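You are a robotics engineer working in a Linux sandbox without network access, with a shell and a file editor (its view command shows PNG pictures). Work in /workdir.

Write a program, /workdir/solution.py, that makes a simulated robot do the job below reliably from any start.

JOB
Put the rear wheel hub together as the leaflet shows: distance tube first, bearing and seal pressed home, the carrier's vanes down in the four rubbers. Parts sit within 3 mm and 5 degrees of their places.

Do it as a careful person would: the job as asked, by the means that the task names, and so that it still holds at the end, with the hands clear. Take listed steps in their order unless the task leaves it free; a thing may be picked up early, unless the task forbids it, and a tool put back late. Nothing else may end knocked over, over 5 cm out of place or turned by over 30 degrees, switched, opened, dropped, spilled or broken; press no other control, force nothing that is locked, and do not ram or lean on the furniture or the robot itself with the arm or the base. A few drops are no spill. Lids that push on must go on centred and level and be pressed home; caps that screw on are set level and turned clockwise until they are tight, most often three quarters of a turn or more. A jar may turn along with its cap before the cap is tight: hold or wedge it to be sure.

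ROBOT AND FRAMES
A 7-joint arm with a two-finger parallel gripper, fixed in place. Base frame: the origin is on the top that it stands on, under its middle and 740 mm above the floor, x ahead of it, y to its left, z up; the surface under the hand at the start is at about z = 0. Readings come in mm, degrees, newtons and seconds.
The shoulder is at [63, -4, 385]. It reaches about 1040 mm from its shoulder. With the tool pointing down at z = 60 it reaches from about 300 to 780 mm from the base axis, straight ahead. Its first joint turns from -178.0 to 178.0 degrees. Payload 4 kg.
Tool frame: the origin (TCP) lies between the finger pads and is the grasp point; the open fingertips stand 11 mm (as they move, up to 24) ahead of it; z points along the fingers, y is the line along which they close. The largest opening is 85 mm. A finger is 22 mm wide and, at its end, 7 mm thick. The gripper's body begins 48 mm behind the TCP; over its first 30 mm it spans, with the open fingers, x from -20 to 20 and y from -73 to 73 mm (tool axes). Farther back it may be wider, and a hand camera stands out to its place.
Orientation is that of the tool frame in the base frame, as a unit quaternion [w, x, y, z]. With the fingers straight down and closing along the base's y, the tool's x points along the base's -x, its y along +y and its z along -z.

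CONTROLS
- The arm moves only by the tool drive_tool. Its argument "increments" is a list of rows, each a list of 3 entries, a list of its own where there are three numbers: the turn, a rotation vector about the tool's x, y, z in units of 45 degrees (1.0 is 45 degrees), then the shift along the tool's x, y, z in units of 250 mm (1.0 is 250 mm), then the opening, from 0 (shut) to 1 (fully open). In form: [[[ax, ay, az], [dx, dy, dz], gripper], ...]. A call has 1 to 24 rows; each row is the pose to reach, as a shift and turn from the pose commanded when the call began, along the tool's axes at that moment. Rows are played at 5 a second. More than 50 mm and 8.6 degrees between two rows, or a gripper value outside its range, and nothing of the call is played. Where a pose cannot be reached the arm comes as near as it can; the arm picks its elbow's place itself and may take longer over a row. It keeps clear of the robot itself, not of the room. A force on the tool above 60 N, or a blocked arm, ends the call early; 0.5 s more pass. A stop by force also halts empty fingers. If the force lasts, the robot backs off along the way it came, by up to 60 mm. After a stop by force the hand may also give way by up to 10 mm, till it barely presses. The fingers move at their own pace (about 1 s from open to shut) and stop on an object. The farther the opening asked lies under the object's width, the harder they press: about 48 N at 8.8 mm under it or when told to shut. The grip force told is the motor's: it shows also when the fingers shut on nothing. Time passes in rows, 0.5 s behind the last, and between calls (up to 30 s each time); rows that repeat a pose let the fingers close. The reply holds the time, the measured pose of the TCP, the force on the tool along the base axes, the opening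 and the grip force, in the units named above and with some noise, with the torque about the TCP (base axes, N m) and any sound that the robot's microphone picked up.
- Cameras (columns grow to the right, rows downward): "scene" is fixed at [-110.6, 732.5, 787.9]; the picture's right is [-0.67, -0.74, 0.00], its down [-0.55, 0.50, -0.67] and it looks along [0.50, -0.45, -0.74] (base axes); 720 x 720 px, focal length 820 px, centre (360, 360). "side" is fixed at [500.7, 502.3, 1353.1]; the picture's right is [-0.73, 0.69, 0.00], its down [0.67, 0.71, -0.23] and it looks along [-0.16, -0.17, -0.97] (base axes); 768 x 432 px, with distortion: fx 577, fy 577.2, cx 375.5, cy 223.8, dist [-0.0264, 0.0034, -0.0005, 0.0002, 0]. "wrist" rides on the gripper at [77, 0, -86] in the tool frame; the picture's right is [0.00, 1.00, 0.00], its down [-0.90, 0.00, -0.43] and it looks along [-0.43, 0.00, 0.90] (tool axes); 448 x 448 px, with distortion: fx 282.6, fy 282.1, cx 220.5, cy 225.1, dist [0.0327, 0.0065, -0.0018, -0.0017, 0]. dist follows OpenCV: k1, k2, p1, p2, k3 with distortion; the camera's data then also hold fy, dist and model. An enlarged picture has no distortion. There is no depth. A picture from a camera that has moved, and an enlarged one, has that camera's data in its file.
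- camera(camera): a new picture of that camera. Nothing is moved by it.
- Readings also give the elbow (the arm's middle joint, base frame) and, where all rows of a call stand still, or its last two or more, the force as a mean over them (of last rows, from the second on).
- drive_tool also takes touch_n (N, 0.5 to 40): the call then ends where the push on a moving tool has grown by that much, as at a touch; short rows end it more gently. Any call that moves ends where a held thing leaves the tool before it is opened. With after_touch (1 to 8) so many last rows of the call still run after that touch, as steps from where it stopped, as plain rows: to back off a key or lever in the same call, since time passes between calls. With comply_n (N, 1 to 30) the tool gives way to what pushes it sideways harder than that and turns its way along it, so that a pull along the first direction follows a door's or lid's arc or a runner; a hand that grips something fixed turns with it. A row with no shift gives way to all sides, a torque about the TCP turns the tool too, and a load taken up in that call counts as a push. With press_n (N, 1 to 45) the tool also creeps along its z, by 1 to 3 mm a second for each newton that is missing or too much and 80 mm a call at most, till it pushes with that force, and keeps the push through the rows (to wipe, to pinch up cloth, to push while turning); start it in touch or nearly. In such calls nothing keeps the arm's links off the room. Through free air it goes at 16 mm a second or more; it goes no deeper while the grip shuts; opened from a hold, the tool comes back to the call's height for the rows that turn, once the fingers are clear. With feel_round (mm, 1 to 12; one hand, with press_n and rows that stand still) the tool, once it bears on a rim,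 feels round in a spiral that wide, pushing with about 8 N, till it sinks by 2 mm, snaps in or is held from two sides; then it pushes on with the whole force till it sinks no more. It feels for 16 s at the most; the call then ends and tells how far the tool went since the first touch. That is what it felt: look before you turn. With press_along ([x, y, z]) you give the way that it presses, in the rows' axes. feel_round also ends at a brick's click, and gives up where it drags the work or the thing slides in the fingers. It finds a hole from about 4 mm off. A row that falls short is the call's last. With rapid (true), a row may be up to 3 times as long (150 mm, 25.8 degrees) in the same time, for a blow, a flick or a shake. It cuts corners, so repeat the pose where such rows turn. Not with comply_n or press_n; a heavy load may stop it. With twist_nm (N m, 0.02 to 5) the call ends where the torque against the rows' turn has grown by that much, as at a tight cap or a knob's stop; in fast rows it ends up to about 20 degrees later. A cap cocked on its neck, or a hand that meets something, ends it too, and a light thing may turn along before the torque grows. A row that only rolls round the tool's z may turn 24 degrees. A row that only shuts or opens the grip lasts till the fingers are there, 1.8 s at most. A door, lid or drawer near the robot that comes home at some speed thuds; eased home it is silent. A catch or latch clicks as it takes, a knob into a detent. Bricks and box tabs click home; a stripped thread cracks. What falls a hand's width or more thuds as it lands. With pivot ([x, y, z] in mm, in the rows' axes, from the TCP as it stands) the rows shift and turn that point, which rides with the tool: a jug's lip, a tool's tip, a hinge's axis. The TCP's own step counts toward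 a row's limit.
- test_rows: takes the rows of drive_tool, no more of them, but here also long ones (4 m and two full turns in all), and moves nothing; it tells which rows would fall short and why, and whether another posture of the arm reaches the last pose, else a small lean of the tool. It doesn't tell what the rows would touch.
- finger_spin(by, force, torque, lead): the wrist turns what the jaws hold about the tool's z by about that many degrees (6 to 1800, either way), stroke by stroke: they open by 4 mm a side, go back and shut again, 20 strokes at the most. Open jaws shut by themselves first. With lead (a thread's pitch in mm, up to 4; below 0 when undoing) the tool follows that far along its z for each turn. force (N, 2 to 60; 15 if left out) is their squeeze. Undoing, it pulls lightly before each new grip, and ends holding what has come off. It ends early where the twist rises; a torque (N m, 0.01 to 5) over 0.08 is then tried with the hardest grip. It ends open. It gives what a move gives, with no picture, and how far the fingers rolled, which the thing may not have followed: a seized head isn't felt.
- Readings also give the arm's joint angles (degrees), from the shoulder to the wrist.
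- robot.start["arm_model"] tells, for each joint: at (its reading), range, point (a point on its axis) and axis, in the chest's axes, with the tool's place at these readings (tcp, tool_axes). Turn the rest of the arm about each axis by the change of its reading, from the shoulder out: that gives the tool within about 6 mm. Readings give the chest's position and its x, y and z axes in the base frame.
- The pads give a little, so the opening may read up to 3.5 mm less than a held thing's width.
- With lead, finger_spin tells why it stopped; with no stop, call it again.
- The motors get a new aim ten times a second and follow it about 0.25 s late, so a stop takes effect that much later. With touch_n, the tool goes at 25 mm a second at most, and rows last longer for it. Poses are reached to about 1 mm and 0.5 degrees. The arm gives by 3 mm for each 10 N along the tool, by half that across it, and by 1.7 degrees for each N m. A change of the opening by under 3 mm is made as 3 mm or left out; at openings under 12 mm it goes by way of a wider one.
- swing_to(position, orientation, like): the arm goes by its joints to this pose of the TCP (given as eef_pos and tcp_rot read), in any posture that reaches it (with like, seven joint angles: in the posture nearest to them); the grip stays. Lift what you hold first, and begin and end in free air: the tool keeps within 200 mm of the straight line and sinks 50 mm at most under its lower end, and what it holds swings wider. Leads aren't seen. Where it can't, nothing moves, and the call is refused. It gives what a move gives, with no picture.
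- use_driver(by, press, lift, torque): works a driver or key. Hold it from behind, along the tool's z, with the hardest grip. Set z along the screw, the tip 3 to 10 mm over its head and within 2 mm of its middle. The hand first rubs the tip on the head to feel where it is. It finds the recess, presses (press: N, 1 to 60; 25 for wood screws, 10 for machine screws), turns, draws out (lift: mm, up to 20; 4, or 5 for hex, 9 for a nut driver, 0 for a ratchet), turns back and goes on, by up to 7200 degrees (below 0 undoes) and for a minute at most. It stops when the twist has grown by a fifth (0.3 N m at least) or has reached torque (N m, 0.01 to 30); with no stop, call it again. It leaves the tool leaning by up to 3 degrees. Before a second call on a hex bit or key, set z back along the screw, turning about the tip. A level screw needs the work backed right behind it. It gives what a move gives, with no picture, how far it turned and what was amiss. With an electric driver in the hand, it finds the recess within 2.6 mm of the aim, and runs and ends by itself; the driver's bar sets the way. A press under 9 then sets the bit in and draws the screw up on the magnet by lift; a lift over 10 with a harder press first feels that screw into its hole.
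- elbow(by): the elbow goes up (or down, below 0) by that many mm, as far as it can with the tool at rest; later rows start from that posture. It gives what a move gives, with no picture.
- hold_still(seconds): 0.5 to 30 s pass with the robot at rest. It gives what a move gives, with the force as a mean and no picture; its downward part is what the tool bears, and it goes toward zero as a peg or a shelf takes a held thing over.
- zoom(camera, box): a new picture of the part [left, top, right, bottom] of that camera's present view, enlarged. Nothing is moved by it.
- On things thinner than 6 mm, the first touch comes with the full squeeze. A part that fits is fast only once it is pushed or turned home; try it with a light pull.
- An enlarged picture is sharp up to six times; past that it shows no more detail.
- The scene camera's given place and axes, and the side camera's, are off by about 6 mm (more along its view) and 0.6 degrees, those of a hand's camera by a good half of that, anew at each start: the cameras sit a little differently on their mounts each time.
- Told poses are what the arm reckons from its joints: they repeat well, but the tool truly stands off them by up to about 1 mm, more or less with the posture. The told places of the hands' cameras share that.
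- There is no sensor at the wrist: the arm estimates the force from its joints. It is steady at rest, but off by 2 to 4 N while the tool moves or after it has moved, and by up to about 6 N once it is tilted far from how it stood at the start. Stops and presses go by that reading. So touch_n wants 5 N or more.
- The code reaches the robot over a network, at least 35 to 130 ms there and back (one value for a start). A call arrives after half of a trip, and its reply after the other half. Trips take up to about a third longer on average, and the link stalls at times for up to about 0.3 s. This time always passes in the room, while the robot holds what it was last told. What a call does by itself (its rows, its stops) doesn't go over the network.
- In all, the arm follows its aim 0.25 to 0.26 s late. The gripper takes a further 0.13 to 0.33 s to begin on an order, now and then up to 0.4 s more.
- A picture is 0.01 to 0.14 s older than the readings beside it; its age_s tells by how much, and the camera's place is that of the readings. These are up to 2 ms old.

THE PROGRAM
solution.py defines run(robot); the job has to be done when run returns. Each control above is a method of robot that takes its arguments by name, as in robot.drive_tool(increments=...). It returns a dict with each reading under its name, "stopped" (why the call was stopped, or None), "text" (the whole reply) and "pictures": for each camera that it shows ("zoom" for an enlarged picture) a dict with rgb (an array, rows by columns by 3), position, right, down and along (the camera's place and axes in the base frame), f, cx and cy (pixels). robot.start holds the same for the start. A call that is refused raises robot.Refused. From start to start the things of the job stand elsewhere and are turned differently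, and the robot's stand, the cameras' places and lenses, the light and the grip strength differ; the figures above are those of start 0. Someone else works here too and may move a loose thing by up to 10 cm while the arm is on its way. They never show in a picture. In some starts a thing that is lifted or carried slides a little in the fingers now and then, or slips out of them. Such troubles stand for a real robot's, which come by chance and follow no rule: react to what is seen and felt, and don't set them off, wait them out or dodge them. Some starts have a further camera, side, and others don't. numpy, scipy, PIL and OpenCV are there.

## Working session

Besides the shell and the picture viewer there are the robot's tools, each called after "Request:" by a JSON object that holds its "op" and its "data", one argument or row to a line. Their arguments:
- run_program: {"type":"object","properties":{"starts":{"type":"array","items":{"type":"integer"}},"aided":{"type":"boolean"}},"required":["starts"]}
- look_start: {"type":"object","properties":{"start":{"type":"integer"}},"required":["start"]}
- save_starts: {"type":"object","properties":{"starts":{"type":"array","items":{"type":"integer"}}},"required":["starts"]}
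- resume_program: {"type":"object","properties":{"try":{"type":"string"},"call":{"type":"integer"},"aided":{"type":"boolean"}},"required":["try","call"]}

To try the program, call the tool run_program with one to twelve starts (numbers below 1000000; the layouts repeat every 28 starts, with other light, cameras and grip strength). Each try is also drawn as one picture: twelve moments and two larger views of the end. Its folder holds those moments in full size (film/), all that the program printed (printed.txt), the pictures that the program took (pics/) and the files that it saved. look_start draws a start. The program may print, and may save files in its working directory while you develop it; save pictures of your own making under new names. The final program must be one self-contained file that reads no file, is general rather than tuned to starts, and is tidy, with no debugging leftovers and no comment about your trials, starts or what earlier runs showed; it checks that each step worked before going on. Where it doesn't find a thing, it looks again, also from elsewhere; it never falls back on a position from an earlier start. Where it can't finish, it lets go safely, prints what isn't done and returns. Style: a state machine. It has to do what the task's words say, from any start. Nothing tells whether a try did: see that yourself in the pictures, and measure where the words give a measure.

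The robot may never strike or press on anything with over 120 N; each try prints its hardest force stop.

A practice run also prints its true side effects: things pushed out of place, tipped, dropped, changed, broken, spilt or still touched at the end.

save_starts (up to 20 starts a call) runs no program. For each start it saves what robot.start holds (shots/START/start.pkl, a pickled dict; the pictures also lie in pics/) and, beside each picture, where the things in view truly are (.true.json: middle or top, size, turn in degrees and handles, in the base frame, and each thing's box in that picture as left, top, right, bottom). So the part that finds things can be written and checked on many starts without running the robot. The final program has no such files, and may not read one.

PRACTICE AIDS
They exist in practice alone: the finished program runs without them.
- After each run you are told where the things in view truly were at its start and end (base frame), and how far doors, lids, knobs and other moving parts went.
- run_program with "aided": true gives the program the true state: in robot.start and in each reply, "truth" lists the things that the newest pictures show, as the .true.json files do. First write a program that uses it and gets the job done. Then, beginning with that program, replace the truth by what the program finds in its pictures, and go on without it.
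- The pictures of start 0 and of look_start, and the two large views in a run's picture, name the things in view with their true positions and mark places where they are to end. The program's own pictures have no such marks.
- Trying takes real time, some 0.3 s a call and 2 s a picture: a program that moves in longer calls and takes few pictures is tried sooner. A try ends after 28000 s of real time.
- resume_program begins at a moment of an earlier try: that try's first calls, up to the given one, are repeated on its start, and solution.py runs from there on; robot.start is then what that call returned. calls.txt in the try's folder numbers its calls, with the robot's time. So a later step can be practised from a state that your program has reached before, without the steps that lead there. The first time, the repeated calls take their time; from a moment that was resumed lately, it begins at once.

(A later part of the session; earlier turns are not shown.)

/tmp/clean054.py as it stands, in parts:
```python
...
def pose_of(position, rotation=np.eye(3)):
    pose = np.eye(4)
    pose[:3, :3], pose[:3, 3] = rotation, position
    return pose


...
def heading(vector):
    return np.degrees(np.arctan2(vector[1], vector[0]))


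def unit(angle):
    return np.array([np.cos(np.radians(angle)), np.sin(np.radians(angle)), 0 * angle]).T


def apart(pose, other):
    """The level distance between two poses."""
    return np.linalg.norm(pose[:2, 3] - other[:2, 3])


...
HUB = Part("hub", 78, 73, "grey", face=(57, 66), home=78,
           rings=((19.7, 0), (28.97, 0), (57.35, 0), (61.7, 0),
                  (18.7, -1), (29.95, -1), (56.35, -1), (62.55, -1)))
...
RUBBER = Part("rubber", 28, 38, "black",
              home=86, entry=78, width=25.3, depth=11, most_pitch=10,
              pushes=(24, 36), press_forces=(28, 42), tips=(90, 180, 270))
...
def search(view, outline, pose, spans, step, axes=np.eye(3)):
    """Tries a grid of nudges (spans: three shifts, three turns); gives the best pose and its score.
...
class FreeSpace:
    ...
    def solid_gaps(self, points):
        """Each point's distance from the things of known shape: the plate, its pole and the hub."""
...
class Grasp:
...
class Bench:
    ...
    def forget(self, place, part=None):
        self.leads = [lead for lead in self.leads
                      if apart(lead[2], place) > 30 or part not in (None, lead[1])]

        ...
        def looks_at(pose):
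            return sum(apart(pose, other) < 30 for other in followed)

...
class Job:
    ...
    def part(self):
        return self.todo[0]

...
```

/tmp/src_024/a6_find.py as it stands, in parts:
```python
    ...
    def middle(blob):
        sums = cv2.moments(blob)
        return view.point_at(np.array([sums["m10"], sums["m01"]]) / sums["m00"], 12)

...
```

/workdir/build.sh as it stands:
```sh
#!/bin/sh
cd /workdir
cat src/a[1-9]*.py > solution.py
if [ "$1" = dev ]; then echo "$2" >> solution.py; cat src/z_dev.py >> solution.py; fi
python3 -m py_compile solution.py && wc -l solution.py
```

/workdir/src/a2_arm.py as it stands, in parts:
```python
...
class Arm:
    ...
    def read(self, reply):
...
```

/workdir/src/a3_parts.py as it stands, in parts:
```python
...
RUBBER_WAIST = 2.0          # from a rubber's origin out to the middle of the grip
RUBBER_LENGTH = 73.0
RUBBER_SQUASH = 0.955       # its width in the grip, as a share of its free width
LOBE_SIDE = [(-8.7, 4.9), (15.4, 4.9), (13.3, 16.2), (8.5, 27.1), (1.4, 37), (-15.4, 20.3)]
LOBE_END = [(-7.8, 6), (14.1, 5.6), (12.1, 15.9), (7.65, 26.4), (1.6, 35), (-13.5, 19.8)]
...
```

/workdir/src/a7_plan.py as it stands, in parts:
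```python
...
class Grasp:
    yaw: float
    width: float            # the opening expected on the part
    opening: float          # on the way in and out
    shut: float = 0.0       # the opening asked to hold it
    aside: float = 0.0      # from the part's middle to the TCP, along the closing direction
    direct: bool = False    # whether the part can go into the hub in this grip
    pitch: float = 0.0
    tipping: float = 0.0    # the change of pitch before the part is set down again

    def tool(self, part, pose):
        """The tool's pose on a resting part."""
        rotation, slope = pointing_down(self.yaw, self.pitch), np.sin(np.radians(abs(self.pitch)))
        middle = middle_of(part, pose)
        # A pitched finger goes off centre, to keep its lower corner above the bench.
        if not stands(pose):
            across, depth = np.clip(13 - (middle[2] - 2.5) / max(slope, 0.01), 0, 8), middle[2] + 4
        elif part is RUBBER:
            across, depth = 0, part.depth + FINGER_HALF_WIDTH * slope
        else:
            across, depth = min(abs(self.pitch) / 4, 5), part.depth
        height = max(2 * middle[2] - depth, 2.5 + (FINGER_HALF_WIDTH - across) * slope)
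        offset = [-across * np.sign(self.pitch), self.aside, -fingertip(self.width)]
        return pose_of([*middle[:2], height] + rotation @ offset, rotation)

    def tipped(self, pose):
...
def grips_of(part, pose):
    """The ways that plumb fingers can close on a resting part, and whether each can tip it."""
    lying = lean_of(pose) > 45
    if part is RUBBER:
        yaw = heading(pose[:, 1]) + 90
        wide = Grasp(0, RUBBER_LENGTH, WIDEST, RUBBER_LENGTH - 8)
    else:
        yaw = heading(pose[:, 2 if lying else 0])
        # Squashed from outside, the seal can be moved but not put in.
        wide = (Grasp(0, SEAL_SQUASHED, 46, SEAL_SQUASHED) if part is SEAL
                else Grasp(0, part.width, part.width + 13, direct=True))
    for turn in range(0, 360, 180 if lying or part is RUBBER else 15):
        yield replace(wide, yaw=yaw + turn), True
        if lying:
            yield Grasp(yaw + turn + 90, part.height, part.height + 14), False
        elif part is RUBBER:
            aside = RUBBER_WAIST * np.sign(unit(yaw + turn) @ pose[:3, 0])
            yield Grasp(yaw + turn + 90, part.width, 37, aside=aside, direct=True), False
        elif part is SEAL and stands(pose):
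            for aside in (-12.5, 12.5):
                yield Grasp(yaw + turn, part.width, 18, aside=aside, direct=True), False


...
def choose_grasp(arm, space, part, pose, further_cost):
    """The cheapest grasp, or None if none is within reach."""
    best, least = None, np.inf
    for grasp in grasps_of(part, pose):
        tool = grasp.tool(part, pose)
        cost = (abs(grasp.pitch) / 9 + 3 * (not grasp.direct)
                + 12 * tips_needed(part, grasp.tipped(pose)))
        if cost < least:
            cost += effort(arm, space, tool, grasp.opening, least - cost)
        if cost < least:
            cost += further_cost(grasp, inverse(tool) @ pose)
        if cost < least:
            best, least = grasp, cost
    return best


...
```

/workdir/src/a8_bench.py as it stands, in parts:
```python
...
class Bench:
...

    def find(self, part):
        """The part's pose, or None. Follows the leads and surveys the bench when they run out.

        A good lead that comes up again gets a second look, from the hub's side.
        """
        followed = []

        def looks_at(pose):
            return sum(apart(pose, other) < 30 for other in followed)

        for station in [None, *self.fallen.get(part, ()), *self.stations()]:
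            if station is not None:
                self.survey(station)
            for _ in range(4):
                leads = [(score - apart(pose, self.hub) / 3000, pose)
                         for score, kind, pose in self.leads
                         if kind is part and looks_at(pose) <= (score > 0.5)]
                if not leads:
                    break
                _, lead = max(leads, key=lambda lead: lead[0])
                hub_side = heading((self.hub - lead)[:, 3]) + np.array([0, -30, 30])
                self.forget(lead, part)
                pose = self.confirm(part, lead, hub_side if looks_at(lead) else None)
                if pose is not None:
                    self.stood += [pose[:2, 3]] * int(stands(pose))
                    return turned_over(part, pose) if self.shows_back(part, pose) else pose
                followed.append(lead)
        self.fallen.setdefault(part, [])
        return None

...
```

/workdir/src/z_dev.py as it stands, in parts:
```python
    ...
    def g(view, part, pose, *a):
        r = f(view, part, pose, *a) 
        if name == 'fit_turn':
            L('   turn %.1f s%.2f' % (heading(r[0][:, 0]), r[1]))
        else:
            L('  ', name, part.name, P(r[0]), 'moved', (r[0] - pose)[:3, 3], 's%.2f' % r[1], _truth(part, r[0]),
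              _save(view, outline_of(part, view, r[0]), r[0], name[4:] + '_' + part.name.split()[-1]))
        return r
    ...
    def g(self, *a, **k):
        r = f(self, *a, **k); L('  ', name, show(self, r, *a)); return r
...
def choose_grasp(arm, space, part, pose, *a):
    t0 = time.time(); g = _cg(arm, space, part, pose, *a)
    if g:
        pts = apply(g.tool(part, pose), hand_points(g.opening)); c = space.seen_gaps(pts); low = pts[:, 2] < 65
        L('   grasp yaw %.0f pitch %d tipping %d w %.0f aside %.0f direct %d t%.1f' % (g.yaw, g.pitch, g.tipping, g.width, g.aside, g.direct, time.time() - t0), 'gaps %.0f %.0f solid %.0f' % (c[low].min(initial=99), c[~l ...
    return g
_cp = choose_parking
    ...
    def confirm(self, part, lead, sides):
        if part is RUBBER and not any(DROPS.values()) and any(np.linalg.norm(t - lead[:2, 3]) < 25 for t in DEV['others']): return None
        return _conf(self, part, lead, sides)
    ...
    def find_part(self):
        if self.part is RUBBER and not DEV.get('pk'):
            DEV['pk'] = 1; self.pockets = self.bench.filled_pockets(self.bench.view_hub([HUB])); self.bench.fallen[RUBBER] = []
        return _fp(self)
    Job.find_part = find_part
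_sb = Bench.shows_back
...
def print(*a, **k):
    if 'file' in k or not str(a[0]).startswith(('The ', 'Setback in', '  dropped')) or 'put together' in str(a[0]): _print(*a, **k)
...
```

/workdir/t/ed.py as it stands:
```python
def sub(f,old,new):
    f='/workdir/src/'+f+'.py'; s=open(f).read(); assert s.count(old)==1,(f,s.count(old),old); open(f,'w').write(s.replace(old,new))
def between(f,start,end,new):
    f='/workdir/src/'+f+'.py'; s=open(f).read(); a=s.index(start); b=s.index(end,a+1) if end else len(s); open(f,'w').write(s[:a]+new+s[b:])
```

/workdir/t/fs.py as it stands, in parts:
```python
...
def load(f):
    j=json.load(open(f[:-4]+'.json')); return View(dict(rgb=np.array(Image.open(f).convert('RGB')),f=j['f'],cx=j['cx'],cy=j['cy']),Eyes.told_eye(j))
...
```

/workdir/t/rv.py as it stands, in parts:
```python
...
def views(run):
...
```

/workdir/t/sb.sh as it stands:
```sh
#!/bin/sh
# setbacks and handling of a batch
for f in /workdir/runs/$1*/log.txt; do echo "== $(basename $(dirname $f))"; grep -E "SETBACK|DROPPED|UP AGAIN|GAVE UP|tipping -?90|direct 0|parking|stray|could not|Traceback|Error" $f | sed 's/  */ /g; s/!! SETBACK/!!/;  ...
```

```bash
cd /workdir && grep -n "" runs/058_start218/log.txt | sed -n 86,100p | cut -c1-200; python3 - <<'E'
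exec(open('/workdir/t/ed.py').read())
sub('a8_bench','''        A good lead that comes up again gets a second look, from the hub's side.
        """
''','''        A good lead that comes up again gets a second look, from another side.
        """
''')
sub('a8_bench','''                hub_side = heading((self.hub - lead)[:, 3]) + np.array([0, -30, 30])
                self.forget(lead, part)
                pose = self.confirm(part, lead, hub_side if looks_at(lead) else None)
''','''                self.forget(lead, part)
                pose = self.confirm(part, lead, self.sides_for(part, lead, looks_at(lead)))
''')
sub('a8_bench','''    def find(self, part):
''','''    def sides_for(self, part, lead, again):
        """Where to look at a lead from, or None for any side. Close by, the hub may hide it."""
        hub_side = heading((self.hub - lead)[:, 3]) + np.array([0, -30, 30])
        close = apart(lead, self.hub) < HUB.radius + part.radius + 25
        if close and (again or part in self.fallen):
            return hub_side + 180
        return hub_side if again else None

    def find(self, part):
''')
E
./build.sh dev "SKIP=5"
```

```text
86: 764.3    travel [366.5 212.7 300.2] y84.5 l0.3 q [ 18  17 -22 109   8  55  42]
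87: 764.3    fit_standing rubber [354.5 127.2  15.4] y80.6 l90.0 moved [-2.7 -0.8  0. ] s0.49 err [-0.8  0.4 -0.6] yaw -6.0 tilt 90 f013
88: 764.3    fit_standing rubber [355.2 128.7  15.4] y81.3 l90.0 moved [-3.5  0.8  0. ] s0.33 err [ 0.1  1.9 -0.6] yaw -6.0 tilt 90 f014
89: 769.7    travel [466.7  10.2 300. ] y-42.4 l30.1 q [ 35  13  16 124  41  36 -94]
90: 769.7    note wrist [('rubb', 0.58, 355, 126), ('rubb', 0.55, 355, 96), ('rubb', 0.52, 355, 112)]
91: 769.7    note scene [('carr', 0.51, 564, 314), ('carr', 0.25, 416, 436)]
92: 769.7    note wrist []
93: 769.7    note scene [('coll', 0.82, 200, 115), ('rubb', 0.27, 353, 125), ('rubb', 0.27, 348, 99), ('rubb', 0.25, 348, 109)]
94: 769.7    note wrist [('rubb', 0.61, 355, 127), ('rubb', 0.59, 356, 126), ('rubb', 0.5, 586, 278), ('rubb', 0.48, 353, 112), ('rubb', 0.47, 596, 269), ('rubb', 0.47, 607, 261)]
95: 769.7    note scene []
96: 769.7    note wrist []
97: 769.7    note scene []
98: 769.7    note wrist [('rubb', 0.56, 353, 97), ('rubb', 0.56, 354, 96), ('rubb', 0.4, 353, 111)]
99: 786.9    travel [572.5 377.6 299.8] y97.9 l0.0 q [ 29  52 -22  47  17  83  53]
100: 786.9    note wrist [('carr', 0.66, 569, 317), ('seal', 0.61, 728, 289)]
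2155 solution.py
```

Request:
{"op": "resume_program", "data": {
  "try": "054_start218",
  "call": 437,
  "aided": true
}}

```text
start 218: the program ran to its end; ended at 934 s after 177 calls; force stops 0; side effects: none; picture: runs/059_start218/film.png
truly, at the start (base frame, mm): rear wheel hub middle [430.0, 178.0, 39.0], turned 44.0 degrees; long distance tube middle [395.0, -105.0, 28.0], turned 135.0 degrees; sprocket carrier middle [571.0, 318.0, 27.0], turned 65.0 degrees; gold axle collar middle [197.0, 112.0, 13.0], turned -44.0 degrees; black damper rubber middle [526.0, 108.0, 14.0], turned -65.0 degrees; black damper rubber middle [285.0, 83.0, 14.0], turned 61.0 degrees; black damper rubber middle [254.0, 185.0, 14.0], turned -73.0 degrees; black damper rubber middle [228.0, -1.0, 14.0], turned 88.0 degrees; wheel bearing middle [431.0, 21.0, 6.0], turned -125.0 degrees; brown dust seal middle [733.0, 286.0, 5.0], turned 150.0 degrees
truly, at the end (base frame, mm): rear wheel hub middle [430.0, 178.0, 39.0], turned 44.0 degrees; long distance tube middle [429.0, 178.0, 42.0], turned 171.0 degrees; sprocket carrier middle [571.0, 318.0, 27.0], turned 65.0 degrees; gold axle collar middle [197.0, 112.0, 13.0], turned -44.0 degrees; black damper rubber middle [401.0, 150.0, 72.0], turned -135.0 degrees; black damper rubber middle [402.0, 207.0, 72.0], turned 133.0 degrees; black damper rubber middle [458.0, 149.0, 72.0], turned -46.0 degrees; black damper rubber middle [353.0, 113.0, 16.0], turned -6.0 degrees; wheel bearing middle [430.0, 178.0, 76.0], turned -96.0 degrees; brown dust seal middle [733.0, 286.0, 5.0], turned 150.0 degrees; leaflet middle [277.0, 421.0, 133.0], turned 44.0 degrees
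Not done: rubber, sprocket carrier, dust seal, collar.
clock 933 calls 177 pics 90 real 228
```

```bash
cd /workdir && t/sb.sh 059; grep -n "" runs/059_start218/log.txt | sed -n 26,70p | cut -c1-200
```

```text
== 059_start218
 705.3 !! it is out of reach
 733.6 !! it is out of reach
 762.0 !! it is out of reach
 784.3 !! it is out of reach
 816.1 !! it is out of reach
 847.1 !! it is out of reach
 877.9 !! it is out of reach
 908.9 !! it is out of reach
 933.3 !! it is out of reach
26: 680.3 FIND_PART rubber call 28
27: 681.9    travel [454.5 190.6 299.5] y26.0 l9.8 q [ 11  19 -19 107   9  46  -8]
28: 681.9    note wrist [('coll', 0.67, 198, 112), ('carr', 0.55, 570, 318), ('tube', 0.3, 354, 128)]
29: 681.9    note scene [('carr', 0.52, 566, 314), ('carr', 0.25, 416, 436)]
30: 681.9    note scene [('coll', 0.83, 199, 115), ('rubb', 0.28, 351, 125), ('rubb', 0.28, 352, 114), ('rubb', 0.27, 346, 98)]
31: 681.9    note scene [('seal', 0.59, 723, 281), ('carr', 0.4, 566, 314), ('carr', 0.24, 556, 276)]
32: 681.9    note scene []
33: 695.4    travel [322.1  60.5 300.3] y-115.4 l5.2 q [  23    5    6  123    4   55 -134]
34: 695.4    note wrist [('coll', 0.85, 196, 110), ('rubb', 0.43, 348, 111), ('rubb', 0.43, 348, 97), ('rubb', 0.42, 348, 96)]
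35: 695.4    fit_standing rubber [348.8 110.2  28. ] y72.6 l0.0 moved [ 0.5 -1.1  0. ] s0.17 err [-4.2 -2.8 -2. ] yaw -6.0 tilt 90 f010
36: 695.4    fit_standing rubber [351.6  98.8  15.4] y-92.9 l90.0 moved [3.4 1.6 0. ] s0.59 err [-0.6 -0.2 -0.6] yaw -6.0 tilt 90 f011
37: 695.4    fit_standing rubber [351.2  98.3  15.4] y-93.0 l90.0 moved [2.6 2.1 0. ] s0.47 err [-1.1 -0.7 -0.6] yaw -6.0 tilt 90 f012
38: 698.9    travel [349.4  12.3 299.9] y-92.6 l0.1 q [ 11   6  10 123  -1  52 -93]
39: 698.9    fit_standing rubber [351.7  98.3  15.4] y-90.4 l90.0 moved [ 0.1 -0.5  0. ] s0.52 err [-1.2 -0.7 -0.6] yaw -6.0 tilt 90 f013
40: 698.9    fit_standing rubber [352.5  97.2  15.4] y-92.4 l90.0 moved [ 1.4 -1.1  0. ] s0.32 err [ 0.1 -1.8 -0.6] yaw -6.0 tilt 90 f014
41: 698.9    bridge [ 0.  1. -0.] [(1164, 0.61), (1102, 0.29)]  tilt 90
42: 698.9 PLAN_GRASP rubber call 42
43: 702.3    travel [312.4 242.9 300. ] y-33.2 l15.1 q [  46   14  -14  115   23   55 -106]
44: 705.3    travel [354.8  84.  300.3] y-92.8 l14.9 q [  31   13    3  116   14   60 -129]
45: 705.3 !! SETBACK it is out of reach
46: 705.3 RECOVER rubber call 46
47: 706.9    grip (85.0,) w 85.3 f 0 
48: 708.2    grip (91.3,) w 85.3 f 0 
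49: 708.2 INSPECT_HUB rubber call 48
50: 712.6    travel [402.4 164.7 300.1] y26.0 l9.8 q [ 10  12 -18 117   6  42  -5]
51: 712.6    fit_standing hub [428.7 178.4  78. ] y-45.8 l0.0 moved [0.6 0.2 0. ] s0.59 err [-1.3  0.4 -0. ] yaw 44.0 tilt 0 f015
52: 712.6    turn -45.4 s0.91
53: 712.6 FIND_PART rubber call 50
54: 717.8    travel [324.9  41.9 300.2] y-110.0 l15.0 q [  26   10    5  120   12   61 -138]
55: 717.8    note wrist [('coll', 0.83, 196, 110), ('rubb', 0.43, 348, 111), ('rubb', 0.42, 349, 96), ('rubb', 0.41, 349, 96)]
56: 717.8    fit_standing rubber [352.4 111.1  28. ] y86.4 l0.0 moved [3.7 0.  0. ] s0.19 err [-0.6 -1.9 -2. ] yaw -6.0 tilt 90 f016
57: 717.8    fit_standing rubber [351.7  98.9  15.4] y-93.0 l90.0 moved [2.3 1.9 0. ] s0.64 err [-0.5 -0.1 -0.6] yaw -6.0 tilt 90 f017
58: 717.8    fit_standing rubber [351.3  98.5  15.4] y-93.0 l90.0 moved [2.1 2.3 0. ] s0.49 err [-1.  -0.5 -0.6] yaw -6.0 tilt 90 f018
59: 721.3    travel [349.9  12.4 300.4] y-92.9 l0.2 q [ 11   6   9 123  -1  52 -94]
60: 721.3    fit_standing rubber [351.5  99.   15.4] y-91.6 l90.0 moved [-0.2  0.1  0. ] s0.52 err [-1.1 -0.  -0.6] yaw -6.0 tilt 90 f019
61: 721.3    fit_standing rubber [352.6  97.4  15.4] y-92.3 l90.0 moved [ 1.3 -1.2  0. ] s0.32 err [ 0.2 -1.7 -0.6] yaw -6.0 tilt 90 f020
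62: 721.3    bridge [ 0.  1. -0.] [(1192, 0.61), (1103, 0.29)]  tilt 90
63: 721.3 PLAN_GRASP rubber call 57
64: 727.1    travel [347.9 193.7 299.5] y71.5 l10.1 q [ 11   9 -18 120  -6  44  46]
65: 733.6    travel [353.5  84.6 300.2] y-92.6 l15.0 q [  36   13    9  116   13   60 -127]
66: 733.6 !! SETBACK it is out of reach
67: 733.6 RECOVER rubber call 62
68: 735.2    grip (85.0,) w 85.3 f 0 
69: 736.4    grip (91.3,) w 85.3 f 0 
70: 736.4 INSPECT_HUB rubber call 64
```

```bash
cd /workdir && python3 - <<'E'
exec(open('/workdir/t/ed.py').read())
sub('a7_plan','''    direct: bool = False    # whether''','''    ahead: float = 0.0      # and across that direction
    direct: bool = False    # whether''')
sub('a7_plan','''        return pose_of([*middle[:2], height] + rotation @ offset, rotation)
''','''        point = [*middle[:2], height] + self.ahead * unit(float(self.yaw))
        return pose_of(point + rotation @ offset, rotation)
''')
sub('a7_plan','''        if lying:
            yield Grasp(yaw + turn + 90, part.height, part.height + 14), False
''','''        if lying:
            for ahead in (0, -LOBE_MIDDLE, LOBE_MIDDLE) if part is RUBBER else (0,):
                yield Grasp(yaw + turn + 90, part.height, part.height + 14, ahead=ahead), False
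''')
sub('a7_plan','''        cost = (abs(grasp.pitch) / 9 + 3 * (not grasp.direct)
''','''        cost = (abs(grasp.pitch) / 9 + abs(grasp.ahead) / 9 + 3 * (not grasp.direct)
''')
sub('a3_parts','''RUBBER_LENGTH = 73.0
''','''RUBBER_LENGTH = 73.0
LOBE_MIDDLE = 20.0          # from a rubber's origin along its length
''')
sub('z_dev',"'gaps %.0f %.0f solid %.0f' % (c[low].min(initial=99), c[~low].min(initial=99), space.solid_gaps(pts).min()))\n    return g","'ahead %d gaps %.0f %.0f solid %.0f' % (g.ahead, c[low].min(initial=99), c[~low].min(initial=99), space.solid_gaps(pts).min()))\n    return g")
E
./build.sh dev "SKIP=5"
```

```text
2159 solution.py
```

Request:
{"op": "resume_program", "data": {
  "try": "054_start218",
  "call": 437,
  "aided": true
}}

```text
start 218: the program ran to its end; ended at 1099 s after 268 calls; force stops 0; side effects: none; picture: runs/060_start218/film.png
truly, at the start (base frame, mm): rear wheel hub middle [430.0, 178.0, 39.0], turned 44.0 degrees; long distance tube middle [395.0, -105.0, 28.0], turned 135.0 degrees; sprocket carrier middle [571.0, 318.0, 27.0], turned 65.0 degrees; gold axle collar middle [197.0, 112.0, 13.0], turned -44.0 degrees; black damper rubber middle [526.0, 108.0, 14.0], turned -65.0 degrees; black damper rubber middle [285.0, 83.0, 14.0], turned 61.0 degrees; black damper rubber middle [254.0, 185.0, 14.0], turned -73.0 degrees; black damper rubber middle [228.0, -1.0, 14.0], turned 88.0 degrees; wheel bearing middle [431.0, 21.0, 6.0], turned -125.0 degrees; brown dust seal middle [733.0, 286.0, 5.0], turned 150.0 degrees
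truly, at the end (base frame, mm): rear wheel hub middle [431.0, 179.0, 39.0], turned 44.0 degrees; long distance tube middle [430.0, 179.0, 42.0], turned 171.0 degrees; sprocket carrier middle [571.0, 318.0, 27.0], turned 65.0 degrees; gold axle collar middle [197.0, 112.0, 13.0], turned -44.0 degrees; black damper rubber middle [402.0, 151.0, 72.0], turned -135.0 degrees; black damper rubber middle [403.0, 208.0, 72.0], turned 133.0 degrees; black damper rubber middle [459.0, 150.0, 72.0], turned -46.0 degrees; black damper rubber middle [278.0, 126.0, 15.0], turned -70.0 degrees; wheel bearing middle [431.0, 179.0, 76.0], turned -96.0 degrees; brown dust seal middle [733.0, 286.0, 5.0], turned 150.0 degrees; leaflet middle [277.0, 421.0, 133.0], turned 44.0 degrees
Not done: rubber, sprocket carrier, dust seal, collar.
clock 1099 calls 268 pics 118 real 350
```

```bash
cd /workdir && t/sb.sh 060; grep -n "" runs/060_start218/log.txt | sed -n 42,62p | cut -c1-200
```

```text
== 060_start218
 710.9 grasp yaw 358 pitch 0 tipping 0 w 28 direct 0 t0.0 ahead -20 gaps 99 99 solid 8
 717.0 parking [278.5 128. 15.4] up [ 0.3 -0.9 -0. ] of 1 strain 19.0 t0.0 gaps 73 62 solid 37
 792.8 grasp yaw 291 pitch 37 tipping -90 w 73 direct 0 t0.0 ahead 0 gaps 13 99 solid 15
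 799.1 !! there is no room to take it anew
 827.0 grasp yaw 291 pitch 37 tipping -90 w 73 direct 0 t0.0 ahead 0 gaps 13 99 solid 16
 839.1 !! there is no room to take it anew
 867.0 grasp yaw 291 pitch 37 tipping -90 w 73 direct 0 t0.0 ahead 0 gaps 13 99 solid 16
 873.2 !! there is no room to take it anew
 901.4 grasp yaw 291 pitch 37 tipping -90 w 73 direct 0 t0.0 ahead 0 gaps 13 99 solid 15
 913.5 !! there is no room to take it anew
 941.4 grasp yaw 291 pitch 37 tipping -90 w 73 direct 0 t0.0 ahead 0 gaps 13 99 solid 16
 947.7 !! there is no room to take it anew
 975.7 grasp yaw 291 pitch 37 tipping -90 w 73 direct 0 t0.0 ahead 0 gaps 13 99 solid 15
 987.8 !! there is no room to take it anew
1015.9 grasp yaw 291 pitch 37 tipping -90 w 73 direct 0 t0.0 ahead 0 gaps 13 99 solid 16
1022.1 !! there is no room to take it anew
1050.5 grasp yaw 291 pitch 37 tipping -90 w 73 direct 0 t0.0 ahead 0 gaps 13 99 solid 16
1062.6 !! there is no room to take it anew
1092.5 grasp yaw 291 pitch 37 tipping -90 w 73 direct 0 t0.0 ahead 0 gaps 13 99 solid 15
1098.7 !! there is no room to take it anew
42: 698.6 PLAN_GRASP rubber call 42
43: 704.5    travel [347.5 193.2 300.1] y71.6 l10.0 q [ 12   9 -18 120  -6  44  46]
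44: 710.9    travel [353.7  85.1 299.7] y-92.6 l15.1 q [  37   13   10  116   13   60 -127]
45: 710.9    grasp yaw 358 pitch 0 tipping 0 w 28 aside 0 direct 0 t0.0 ahead -20 gaps 99 99 solid 8
46: 710.9 PLAN_PARKING rubber call 47
47: 712.8    travel [295.7 141.5 299.8] y-78.6 l15.0 q [  47    9    2  120   14   59 -131]
48: 717.0    travel [402.8 164.7 299.6] y26.0 l10.1 q [ 18  11  -9 117   3  42  -2]
49: 717.0    parking [278.5 128.   15.4] up [ 0.3 -0.9 -0. ] of 1 strain 19.0 t0.0 gaps 73 62 solid 37
50: 717.0 APPROACH rubber call 51
51: 721.8    travel [332.8 112.5  93.4] y-1.5 l0.2 q [ 22  38  -1 135   4   7 -28]
52: 726.0    settle res [-0.3 -0.3 -0.3] [ 0.1 -0.1 -0.2]
53: 728.6    lower left -0.1 push 0.8 at [331.9 113.4  60. ] off [0.2 0.3] 
54: 731.9    settle res [-0.4  0.   0.1] [-0.3  0.2 -0.2]
55: 734.1    lower left 0.1 push 0.4 at [331.8 112.9  34.4] off [ 0.1 -0.2] 
56: 734.1 TAKE rubber call 62
57: 736.1    grip (0.0,) w 26.7 f 40 
58: 737.4 CARRY rubber call 64
59: 737.4 PARK rubber call 64
60: 737.4    height 140 of 205.0 t0.0
61: 749.2    travel [298.6 133.9 100.1] y-159.7 l0.5 q [ 23  37  -8 139  50   7 121]
62: 753.7    lower left 8.2 push 1.0 at [298.6 134.2  34.9] off [-33.1  21.1] stopped in row 19: the force o
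```

```bash
cd /workdir && python3 - <<'E'
exec(open('/workdir/t/ed.py').read())
sub('z_dev','''self.bench.fallen[RUBBER] = []
''','''self.bench.fallen[RUBBER] = []
            self.bench.stood += [np.array(p, float) for p in globals().get('STOOD', [])]
''')
E
./build.sh dev "SKIP=5; STOOD=[(526,108),(285,83),(228,-1),(395,-105),(431,21),(254,185)]"
```

```text
2160 solution.py
```

Request:
{"op": "resume_program", "data": {
  "try": "054_start218",
  "call": 437,
  "aided": true
}}

```text
start 218: the program ran to its end; ended at 1092 s after 288 calls; force stops 0; side effects: none; picture: runs/061_start218/film.png
truly, at the start (base frame, mm): rear wheel hub middle [430.0, 178.0, 39.0], turned 44.0 degrees; long distance tube middle [395.0, -105.0, 28.0], turned 135.0 degrees; sprocket carrier middle [571.0, 318.0, 27.0], turned 65.0 degrees; gold axle collar middle [197.0, 112.0, 13.0], turned -44.0 degrees; black damper rubber middle [526.0, 108.0, 14.0], turned -65.0 degrees; black damper rubber middle [285.0, 83.0, 14.0], turned 61.0 degrees; black damper rubber middle [254.0, 185.0, 14.0], turned -73.0 degrees; black damper rubber middle [228.0, -1.0, 14.0], turned 88.0 degrees; wheel bearing middle [431.0, 21.0, 6.0], turned -125.0 degrees; brown dust seal middle [733.0, 286.0, 5.0], turned 150.0 degrees
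truly, at the end (base frame, mm): rear wheel hub middle [430.0, 178.0, 39.0], turned 44.0 degrees; long distance tube middle [429.0, 178.0, 42.0], turned 171.0 degrees; sprocket carrier middle [430.0, 179.0, 93.0], turned 44.0 degrees; gold axle collar middle [430.0, 179.0, 123.0], turned -61.0 degrees; black damper rubber middle [402.0, 151.0, 72.0], turned -135.0 degrees; black damper rubber middle [402.0, 208.0, 72.0], turned 133.0 degrees; black damper rubber middle [459.0, 150.0, 72.0], turned -46.0 degrees; black damper rubber middle [460.0, 206.0, 72.0], turned 43.0 degrees; wheel bearing middle [430.0, 178.0, 76.0], turned -96.0 degrees; brown dust seal middle [430.0, 179.0, 120.0], turned 105.0 degrees; leaflet middle [277.0, 421.0, 133.0], turned 44.0 degrees
The hub is put together.
clock 1092 calls 288 pics 76 real 451
```

```bash
cd /workdir && t/sb.sh 061; ./build.sh dev
```

```text
== 061_start218
 711.5 grasp yaw 358 pitch 0 tipping 0 w 28 direct 0 t0.0 ahead -20 gaps 99 99 solid 8
 723.8 parking [403.8 -96.7 15.4] up [ 0.3 0.9 -0. ] of 60 strain 0.0 t0.1 gaps 99 99 solid 134
 780.2 grasp yaw 430 pitch 37 tipping -90 w 73 direct 0 t0.0 ahead 0 gaps 99 99 solid 30
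 790.0 parking [504.1 53.8 14. ] up [0. 0. 1.] of 60 strain 6.0 t0.1 gaps 99 21 solid 71
2160 solution.py
```

Request:
{"op": "run_program", "data": {
  "starts": [19,47,75,215,28,213,217,219],
  "aided": true
}}

```text
start 19: the program ran to its end; ended at 938 s after 682 calls; force stops 0; side effects: none; picture: runs/062_start19/film.png
truly, at the start (base frame, mm): rear wheel hub middle [159.0, 407.0, 39.0], turned 89.0 degrees; long distance tube middle [274.0, 326.0, 28.0], turned 178.0 degrees; sprocket carrier middle [159.0, 585.0, 27.0], turned -178.0 degrees; gold axle collar middle [349.0, 405.0, 13.0], turned 38.0 degrees; black damper rubber middle [293.0, 238.0, 14.0], turned -42.0 degrees; black damper rubber middle [193.0, 24.0, 14.0], turned 94.0 degrees; black damper rubber middle [119.0, 238.0, 14.0], turned 88.0 degrees; black damper rubber middle [183.0, 159.0, 14.0], turned -121.0 degrees; wheel bearing middle [289.0, 544.0, 6.0], turned -91.0 degrees; brown dust seal middle [196.0, 765.0, 5.0], turned -80.0 degrees; leaflet middle [-83.0, 485.0, 133.0], turned 104.0 degrees
truly, at the end (base frame, mm): rear wheel hub middle [159.0, 407.0, 39.0], turned 89.0 degrees; long distance tube middle [160.0, 408.0, 42.0], turned -155.0 degrees; sprocket carrier middle [159.0, 407.0, 93.0], turned 178.0 degrees; gold axle collar middle [159.0, 407.0, 123.0], turned 51.0 degrees; black damper rubber middle [158.0, 367.0, 72.0], turned -90.0 degrees; black damper rubber middle [160.0, 448.0, 72.0], turned 88.0 degrees; black damper rubber middle [119.0, 409.0, 72.0], turned 178.0 degrees; black damper rubber middle [199.0, 407.0, 72.0], turned -1.0 degrees; wheel bearing middle [159.0, 407.0, 76.0], turned -62.0 degrees; brown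 dust seal middle [159.0, 407.0, 120.0], turned -77.0 degrees; leaflet middle [-83.0, 485.0, 133.0], turned 104.0 degrees
The hub is put together.
clock 937 calls 682 pics 123 real 896

start 47: the program ran to its end; ended at 994 s after 768 calls; force stops 0; side effects: none; picture: runs/062_start47/film.png
truly, at the start (base frame, mm): rear wheel hub middle [159.0, 407.0, 39.0], turned 89.0 degrees; long distance tube middle [274.0, 326.0, 28.0], turned 178.0 degrees; sprocket carrier middle [159.0, 585.0, 27.0], turned -178.0 degrees; gold axle collar middle [349.0, 405.0, 13.0], turned 38.0 degrees; black damper rubber middle [293.0, 238.0, 14.0], turned -42.0 degrees; black damper rubber middle [193.0, 24.0, 14.0], turned 94.0 degrees; black damper rubber middle [119.0, 238.0, 14.0], turned 88.0 degrees; black damper rubber middle [183.0, 159.0, 14.0], turned -121.0 degrees; wheel bearing middle [289.0, 544.0, 6.0], turned -91.0 degrees; brown dust seal middle [196.0, 765.0, 5.0], turned -80.0 degrees; leaflet middle [-83.0, 485.0, 133.0], turned 104.0 degrees
truly, at the end (base frame, mm): rear wheel hub middle [159.0, 407.0, 39.0], turned 89.0 degrees; long distance tube middle [160.0, 407.0, 42.0], turned -157.0 degrees; sprocket carrier middle [159.0, 408.0, 93.0], turned 179.0 degrees; gold axle collar middle [159.0, 408.0, 123.0], turned 52.0 degrees; black damper rubber middle [158.0, 367.0, 72.0], turned -91.0 degrees; black damper rubber middle [118.0, 409.0, 72.0], turned 178.0 degrees; black damper rubber middle [160.0, 448.0, 72.0], turned 88.0 degrees; black damper rubber middle [200.0, 407.0, 72.0], turned 0.0 degrees; wheel bearing middle [159.0, 407.0, 76.0], turned -93.0 degrees; brown dust seal middle [159.0, 408.0, 120.0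], turned -78.0 degrees; leaflet middle [-83.0, 485.0, 133.0], turned 104.0 degrees
The hub is put together.
clock 994 calls 768 pics 184 real 995

start 75: the program ran to its end; ended at 900 s after 687 calls; force stops 0; side effects: none; picture: runs/062_start75/film.png
truly, at the start (base frame, mm): rear wheel hub middle [159.0, 407.0, 39.0], turned 89.0 degrees; long distance tube middle [274.0, 326.0, 28.0], turned 178.0 degrees; sprocket carrier middle [159.0, 585.0, 27.0], turned -178.0 degrees; gold axle collar middle [349.0, 405.0, 13.0], turned 38.0 degrees; black damper rubber middle [293.0, 238.0, 14.0], turned -42.0 degrees; black damper rubber middle [193.0, 24.0, 14.0], turned 94.0 degrees; black damper rubber middle [119.0, 238.0, 14.0], turned 88.0 degrees; black damper rubber middle [183.0, 159.0, 14.0], turned -121.0 degrees; wheel bearing middle [289.0, 544.0, 6.0], turned -91.0 degrees; brown dust seal middle [196.0, 765.0, 5.0], turned -80.0 degrees; leaflet middle [-83.0, 485.0, 133.0], turned 104.0 degrees
truly, at the end (base frame, mm): rear wheel hub middle [159.0, 407.0, 39.0], turned 89.0 degrees; long distance tube middle [158.0, 407.0, 42.0], turned -160.0 degrees; sprocket carrier middle [159.0, 408.0, 93.0], turned 179.0 degrees; gold axle collar middle [159.0, 407.0, 123.0], turned 52.0 degrees; black damper rubber middle [158.0, 368.0, 72.0], turned -91.0 degrees; black damper rubber middle [160.0, 448.0, 72.0], turned 88.0 degrees; black damper rubber middle [119.0, 409.0, 72.0], turned 179.0 degrees; black damper rubber middle [199.0, 407.0, 72.0], turned -1.0 degrees; wheel bearing middle [159.0, 407.0, 76.0], turned -76.0 degrees; brown dust seal middle [159.0, 408.0, 120.0], turned -77.0 degrees; leaflet middle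 [-83.0, 485.0, 133.0], turned 104.0 degrees
The hub is put together.
clock 900 calls 687 pics 123 real 877

start 215: the program ran to its end; ended at 905 s after 703 calls; force stops 0; side effects: none; picture: runs/062_start215/film.png
truly, at the start (base frame, mm): rear wheel hub middle [159.0, 407.0, 39.0], turned 89.0 degrees; long distance tube middle [274.0, 326.0, 28.0], turned 178.0 degrees; sprocket carrier middle [159.0, 585.0, 27.0], turned -178.0 degrees; gold axle collar middle [349.0, 405.0, 13.0], turned 38.0 degrees; black damper rubber middle [293.0, 238.0, 14.0], turned -42.0 degrees; black damper rubber middle [193.0, 24.0, 14.0], turned 94.0 degrees; black damper rubber middle [119.0, 238.0, 14.0], turned 88.0 degrees; black damper rubber middle [183.0, 159.0, 14.0], turned -121.0 degrees; wheel bearing middle [289.0, 544.0, 6.0], turned -91.0 degrees; brown dust seal middle [196.0, 765.0, 5.0], turned -80.0 degrees; leaflet middle [-83.0, 485.0, 133.0], turned 104.0 degrees
truly, at the end (base frame, mm): rear wheel hub middle [159.0, 407.0, 39.0], turned 89.0 degrees; long distance tube middle [159.0, 407.0, 42.0], turned -162.0 degrees; sprocket carrier middle [159.0, 407.0, 93.0], turned 178.0 degrees; gold axle collar middle [159.0, 407.0, 123.0], turned 52.0 degrees; black damper rubber middle [200.0, 406.0, 72.0], turned -1.0 degrees; black damper rubber middle [160.0, 447.0, 72.0], turned 88.0 degrees; black damper rubber middle [119.0, 408.0, 72.0], turned 179.0 degrees; black damper rubber middle [159.0, 367.0, 72.0], turned -91.0 degrees; wheel bearing middle [159.0, 407.0, 76.0], turned -92.0 degrees; brown dust seal middle [159.0, 407.0, 120.0], turned -76.0 degrees; leaflet middle [-83.0, 485.0, 133.0], turned 104.0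 degrees
The hub is put together.
clock 905 calls 703 pics 130 real 871

start 28: the program ran to its end; ended at 668 s after 457 calls; force stops 0; side effects: none; picture: runs/062_start28/film.png
truly, at the start (base frame, mm): rear wheel hub middle [299.0, 231.0, 39.0], turned -96.0 degrees; long distance tube middle [144.0, 176.0, 28.0], turned 48.0 degrees; sprocket carrier middle [112.0, 306.0, 27.0], turned 6.0 degrees; gold axle collar middle [577.0, 142.0, 13.0], turned -50.0 degrees; black damper rubber middle [367.0, 379.0, 14.0], turned -15.0 degrees; black damper rubber middle [294.0, 82.0, 14.0], turned 77.0 degrees; black damper rubber middle [492.0, 261.0, 14.0], turned -90.0 degrees; black damper rubber middle [549.0, 347.0, 14.0], turned 28.0 degrees; wheel bearing middle [432.0, 354.0, 6.0], turned 5.0 degrees; brown dust seal middle [259.0, 386.0, 5.0], turned -133.0 degrees; leaflet middle [360.0, -87.0, 133.0], turned -180.0 degrees
truly, at the end (base frame, mm): rear wheel hub middle [299.0, 231.0, 39.0], turned -96.0 degrees; long distance tube middle [299.0, 232.0, 42.0], turned 93.0 degrees; sprocket carrier middle [299.0, 231.0, 93.0], turned -7.0 degrees; gold axle collar middle [299.0, 230.0, 123.0], turned -27.0 degrees; black damper rubber middle [295.0, 191.0, 72.0], turned -96.0 degrees; black damper rubber middle [339.0, 227.0, 72.0], turned -6.0 degrees; black damper rubber middle [304.0, 272.0, 72.0], turned 83.0 degrees; wheel bearing middle [299.0, 231.0, 76.0], turned 30.0 degrees; brown dust seal middle [299.0, 231.0, 120.0], turned -147.0 degrees; leaflet middle [360.0, -87.0, 133.0], turned -180.0 degrees
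The hub is put together.
clock 668 calls 457 pics 91 real 693

start 213: the program ran to its end; ended at 672 s after 494 calls; force stops 0; side effects: none; picture: runs/062_start213/film.png
truly, at the start (base frame, mm): rear wheel hub middle [435.0, 189.0, 39.0], turned 47.0 degrees; long distance tube middle [358.0, -24.0, 28.0], turned 136.0 degrees; sprocket carrier middle [612.0, 392.0, 27.0], turned 147.0 degrees; gold axle collar middle [518.0, -19.0, 13.0], turned -114.0 degrees; black damper rubber middle [293.0, 137.0, 14.0], turned 60.0 degrees; black damper rubber middle [324.0, 48.0, 14.0], turned -38.0 degrees; black damper rubber middle [579.0, 116.0, 14.0], turned -169.0 degrees; black damper rubber middle [419.0, 15.0, 14.0], turned -84.0 degrees; wheel bearing middle [510.0, 74.0, 6.0], turned -50.0 degrees; brown dust seal middle [679.0, 207.0, 5.0], turned 106.0 degrees; white guide shoe middle [117.0, -230.0, 9.0], turned 135.0 degrees; white guide shoe middle [82.0, -266.0, 9.0], turned 135.0 degrees
truly, at the end (base frame, mm): rear wheel hub middle [435.0, 189.0, 39.0], turned 47.0 degrees; long distance tube middle [435.0, 189.0, 42.0], turned 168.0 degrees; sprocket carrier middle [435.0, 190.0, 93.0], turned 136.0 degrees; gold axle collar middle [435.0, 190.0, 123.0], turned -83.0 degrees; black damper rubber middle [406.0, 217.0, 72.0], turned 137.0 degrees; black damper rubber middle [407.0, 160.0, 72.0], turned -133.0 degrees; black damper rubber middle [465.0, 162.0, 72.0], turned -43.0 degrees; black damper rubber middle [463.0, 219.0, 72.0], turned 48.0 degrees; wheel bearing middle [435.0, 189.0, 76.0], turned -18.0 degrees; brown dust seal middle [435.0, 190.0, 120.0], turned 122.0 degrees; leaflet middle [272.0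, 370.0, 133.0], turned 50.0 degrees
The hub is put together.
clock 672 calls 494 pics 123 real 729

start 217: the program ran to its end; ended at 683 s after 472 calls; force stops 0; side effects: none; picture: runs/062_start217/film.png
truly, at the start (base frame, mm): rear wheel hub middle [377.0, -258.0, 39.0], turned -8.0 degrees; long distance tube middle [449.0, -84.0, 28.0], turned 109.0 degrees; sprocket carrier middle [616.0, -181.0, 27.0], turned 34.0 degrees; gold axle collar middle [81.0, -223.0, 13.0], turned 57.0 degrees; black damper rubber middle [208.0, -184.0, 14.0], turned -112.0 degrees; black damper rubber middle [76.0, -162.0, 14.0], turned -90.0 degrees; black damper rubber middle [183.0, -306.0, 14.0], turned -153.0 degrees; black damper rubber middle [330.0, -125.0, 14.0], turned 51.0 degrees; wheel bearing middle [674.0, -351.0, 6.0], turned 50.0 degrees; brown dust seal middle [551.0, -369.0, 5.0], turned 172.0 degrees; leaflet middle [442.0, 61.0, 133.0], turned -5.0 degrees
truly, at the end (base frame, mm): rear wheel hub middle [377.0, -258.0, 39.0], turned -8.0 degrees; long distance tube middle [377.0, -258.0, 42.0], turned 150.0 degrees; sprocket carrier middle [377.0, -259.0, 93.0], turned -8.0 degrees; gold axle collar middle [378.0, -258.0, 123.0], turned 108.0 degrees; black damper rubber middle [372.0, -298.0, 72.0], turned -98.0 degrees; black damper rubber middle [337.0, -253.0, 72.0], turned 172.0 degrees; black damper rubber middle [417.0, -264.0, 72.0], turned -7.0 degrees; black damper rubber middle [383.0, -218.0, 72.0], turned 82.0 degrees; wheel bearing middle [377.0, -258.0, 76.0], turned 44.0 degrees; brown dust seal middle [377.0, -259.0, 120.0], turned 166.0 degrees; leaflet middle [442.0, 61.0, 133.0], turned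 -5.0 degrees
The hub is put together.
clock 683 calls 472 pics 107 real 713

start 219: the program ran to its end; ended at 859 s after 592 calls; force stops 0; side effects: none; picture: runs/062_start219/film.png
truly, at the start (base frame, mm): rear wheel hub middle [474.0, -172.0, 39.0], turned -157.0 degrees; long distance tube middle [336.0, -274.0, 28.0], turned -178.0 degrees; sprocket carrier middle [764.0, -164.0, 27.0], turned -154.0 degrees; gold axle collar middle [151.0, -370.0, 13.0], turned -66.0 degrees; black damper rubber middle [262.0, -313.0, 14.0], turned -94.0 degrees; black damper rubber middle [86.0, -195.0, 14.0], turned -9.0 degrees; black damper rubber middle [292.0, -118.0, 14.0], turned -74.0 degrees; black damper rubber middle [244.0, -207.0, 14.0], turned -174.0 degrees; wheel bearing middle [721.0, -395.0, 6.0], turned 177.0 degrees; brown dust seal middle [449.0, -339.0, 5.0], turned -154.0 degrees
truly, at the end (base frame, mm): rear wheel hub middle [474.0, -172.0, 39.0], turned -157.0 degrees; long distance tube middle [474.0, -172.0, 42.0], turned -144.0 degrees; sprocket carrier middle [474.0, -172.0, 93.0], turned -157.0 degrees; gold axle collar middle [474.0, -172.0, 123.0], turned -14.0 degrees; black damper rubber middle [490.0, -209.0, 72.0], turned -67.0 degrees; black damper rubber middle [458.0, -135.0, 72.0], turned 112.0 degrees; black damper rubber middle [511.0, -157.0, 72.0], turned 22.0 degrees; black damper rubber middle [437.0, -188.0, 72.0], turned -156.0 degrees; wheel bearing middle [474.0, -172.0, 76.0], turned -176.0 degrees; brown dust seal middle [474.0, -172.0, 120.0], turned -135.0 degrees; leaflet middle [402.0, 54.0, 133.0], turned 4.0 degrees
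The hub is put together.
clock 859 calls 592 pics 150 real 865
```

```bash
cd /workdir && t/sb.sh 062 | grep -v "grasp yaw\|parking" | cut -c1-170; grep -c "ELBOW" runs/062*/log.txt; grep -h "ELBOW" runs/062*/log.txt | sort -k6 -n -r | head; ./build.sh
```

```text
== 062_start19
== 062_start213
 383.9 !! it is no longer where it was
 486.7 !! it is not in the fingers
 493.1 stray None f062 [('carrier', array([178.9, 130.3, 27. ]), 0)]
== 062_start215
 2.1 !! a move was stopped in row 5: the arm was blocked (arm near the robot's body); the commanded pose is now the measured one
 6.1 !! a move was stopped in row 5: the arm was blocked (arm near the robot's body); the commanded pose is now the measured one
== 062_start217
 183.5 !! it is no longer where it was
== 062_start219
 333.2 !! it is not in the fingers
 340.1 stray None f040 [('rubber', array([-211.8, -141.3, 14. ]), 0), ('rubber', array([-15.8, 36.7, 72. ]), 0), ('rubber', array(
== 062_start28
== 062_start47
 904.7 !! the hub is not where it was
== 062_start75
runs/062_start19/log.txt:25
runs/062_start213/log.txt:0
runs/062_start215/log.txt:43
runs/062_start217/log.txt:0
runs/062_start219/log.txt:0
runs/062_start28/log.txt:5
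runs/062_start47/log.txt:37
runs/062_start75/log.txt:31
  40.4    ~ ELBOW drive_tool over 55 [101  29  27 118 -21  37 -50]
  34.0    ~ ELBOW elbow over 50 [ 99  28  21 118 -16  36 -80]
  32.5    ~ ELBOW elbow over 50 [ 99  28  21 118 -16  36 -80]
  31.6    ~ ELBOW drive_tool over 50 [ 99  28  21 118 -16  36 -80]
  11.0    ~ ELBOW drive_tool over 50 [99 28  3 91 -2 51  2]
  10.3    ~ ELBOW drive_tool over 50 [99 28  3 91 -2 51  1]
  37.7    ~ ELBOW elbow over 49 [ 99  29  21 117 -17  37 -79]
  39.4    ~ ELBOW elbow over 48 [ 99  29  21 117 -17  37 -79]
  32.7    ~ ELBOW elbow over 48 [ 99  30  23 116 -18  38 -78]
  31.8    ~ ELBOW drive_tool over 48 [ 99  30  23 116 -18  38 -78]
1919 solution.py
```

```bash
cd /workdir && head -16 runs/062_start215/log.txt | cut -c1-190; grep -h "hardest" runs/062*/log.txt | head -3; echo; grep "filled_pockets" runs/062_start28/log.txt | tail -1; python3 - <<'E'
import pickle
V=pickle.load(open('runs/062_start28/views.pkl','rb'))
best=max((v['truth'] for v in V),key=lambda T:sum('rubber' in t['name'] and t['centre'][2]>60 for t in T))
print([t['centre'] for t in best if 'rubber' in t['name']])
import json,glob,re,numpy as np
o={}
for f in sorted(glob.glob('runs/0[3456]*_start*/pics/000_wrist.json')):
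    n=int(re.search(r'start(\d+)',f).group(1))
    if any(x in f for x in ('055_','058_','059_','060_','061_')): continue
    d=json.load(open(f)); p=np.array(d['position']); a=np.array(d['along']); dn=np.array(d['down'])
    z=0.9*a-0.43*dn; x=-0.43*a-0.9*dn; t=p-77*x+86*z
    az=np.degrees(np.arctan2(t[1],t[0]-60))
    if az>58: o.setdefault(n%28,set()).add((int(az),int(round(np.hypot(t[0]-60,t[1]),-1)),int(round(t[2],-1))))
print(o)
E
```

```text
   0.0 FIND_HUB distance tube call 2
   2.1    ~ ELBOW drive_tool over 46 [98 28  2 82 -1 67 55]
   2.1    ~ drive_tool heard  stop stopped in row 5: the arm was blocked (arm near the robot's body); the commanded pose is now the measured one w 85.3 [-3.5, 506.3, 338.5]
   2.1 !! SETBACK a move was stopped in row 5: the arm was blocked (arm near the robot's body); the commanded pose is now the measured one
   2.1 RECOVER distance tube call 4
   3.2    ~ ELBOW drive_tool over 47 [98 28  2 82 -1 67 55]
   3.2    grip (85.0,) w 85.3 f 0 
   4.4    ~ ELBOW drive_tool over 47 [98 28  2 82 -1 67 55]
   4.4    grip (91.3,) w 85.3 f 0 
   4.4 FIND_HUB distance tube call 6
   6.1    ~ ELBOW drive_tool over 47 [98 28  2 85 -1 62 36]
   6.1    ~ drive_tool heard  stop stopped in row 5: the arm was blocked (arm near the robot's body); the commanded pose is now the measured one w 85.3 [-4.4, 513.1, 325.0]
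   6.1 !! SETBACK a move was stopped in row 5: the arm was blocked (arm near the robot's body); the commanded pose is now the measured one
   6.1 RECOVER distance tube call 8
   7.3    ~ ELBOW drive_tool over 47 [98 28  2 85 -1 62 36]
   7.3    grip (85.0,) w 85.3 f 0 

 466.3    filled_pockets {0, 1, 2, 3} [(-1.42, -1.47), (-1.43, -1.4), (-1.51, -1.47), (-1.54, -1.56)]
[[367.0, 379.0, 181.0], [259.0, 236.0, 72.0], [339.0, 227.0, 72.0], [304.0, 272.0, 72.0]]
{12: {(104, 470, 290), (67, 390, 350), (91, 460, 350)}, 11: {(62, 410, 300)}, 19: {(97, 500, 360), (77, 500, 310), (77, 530, 280), (78, 530, 290), (114, 480, 370)}, 3: {(68, 430, 350), (70, 520, 300)}, 26: {(67, 410, 350)}}
```

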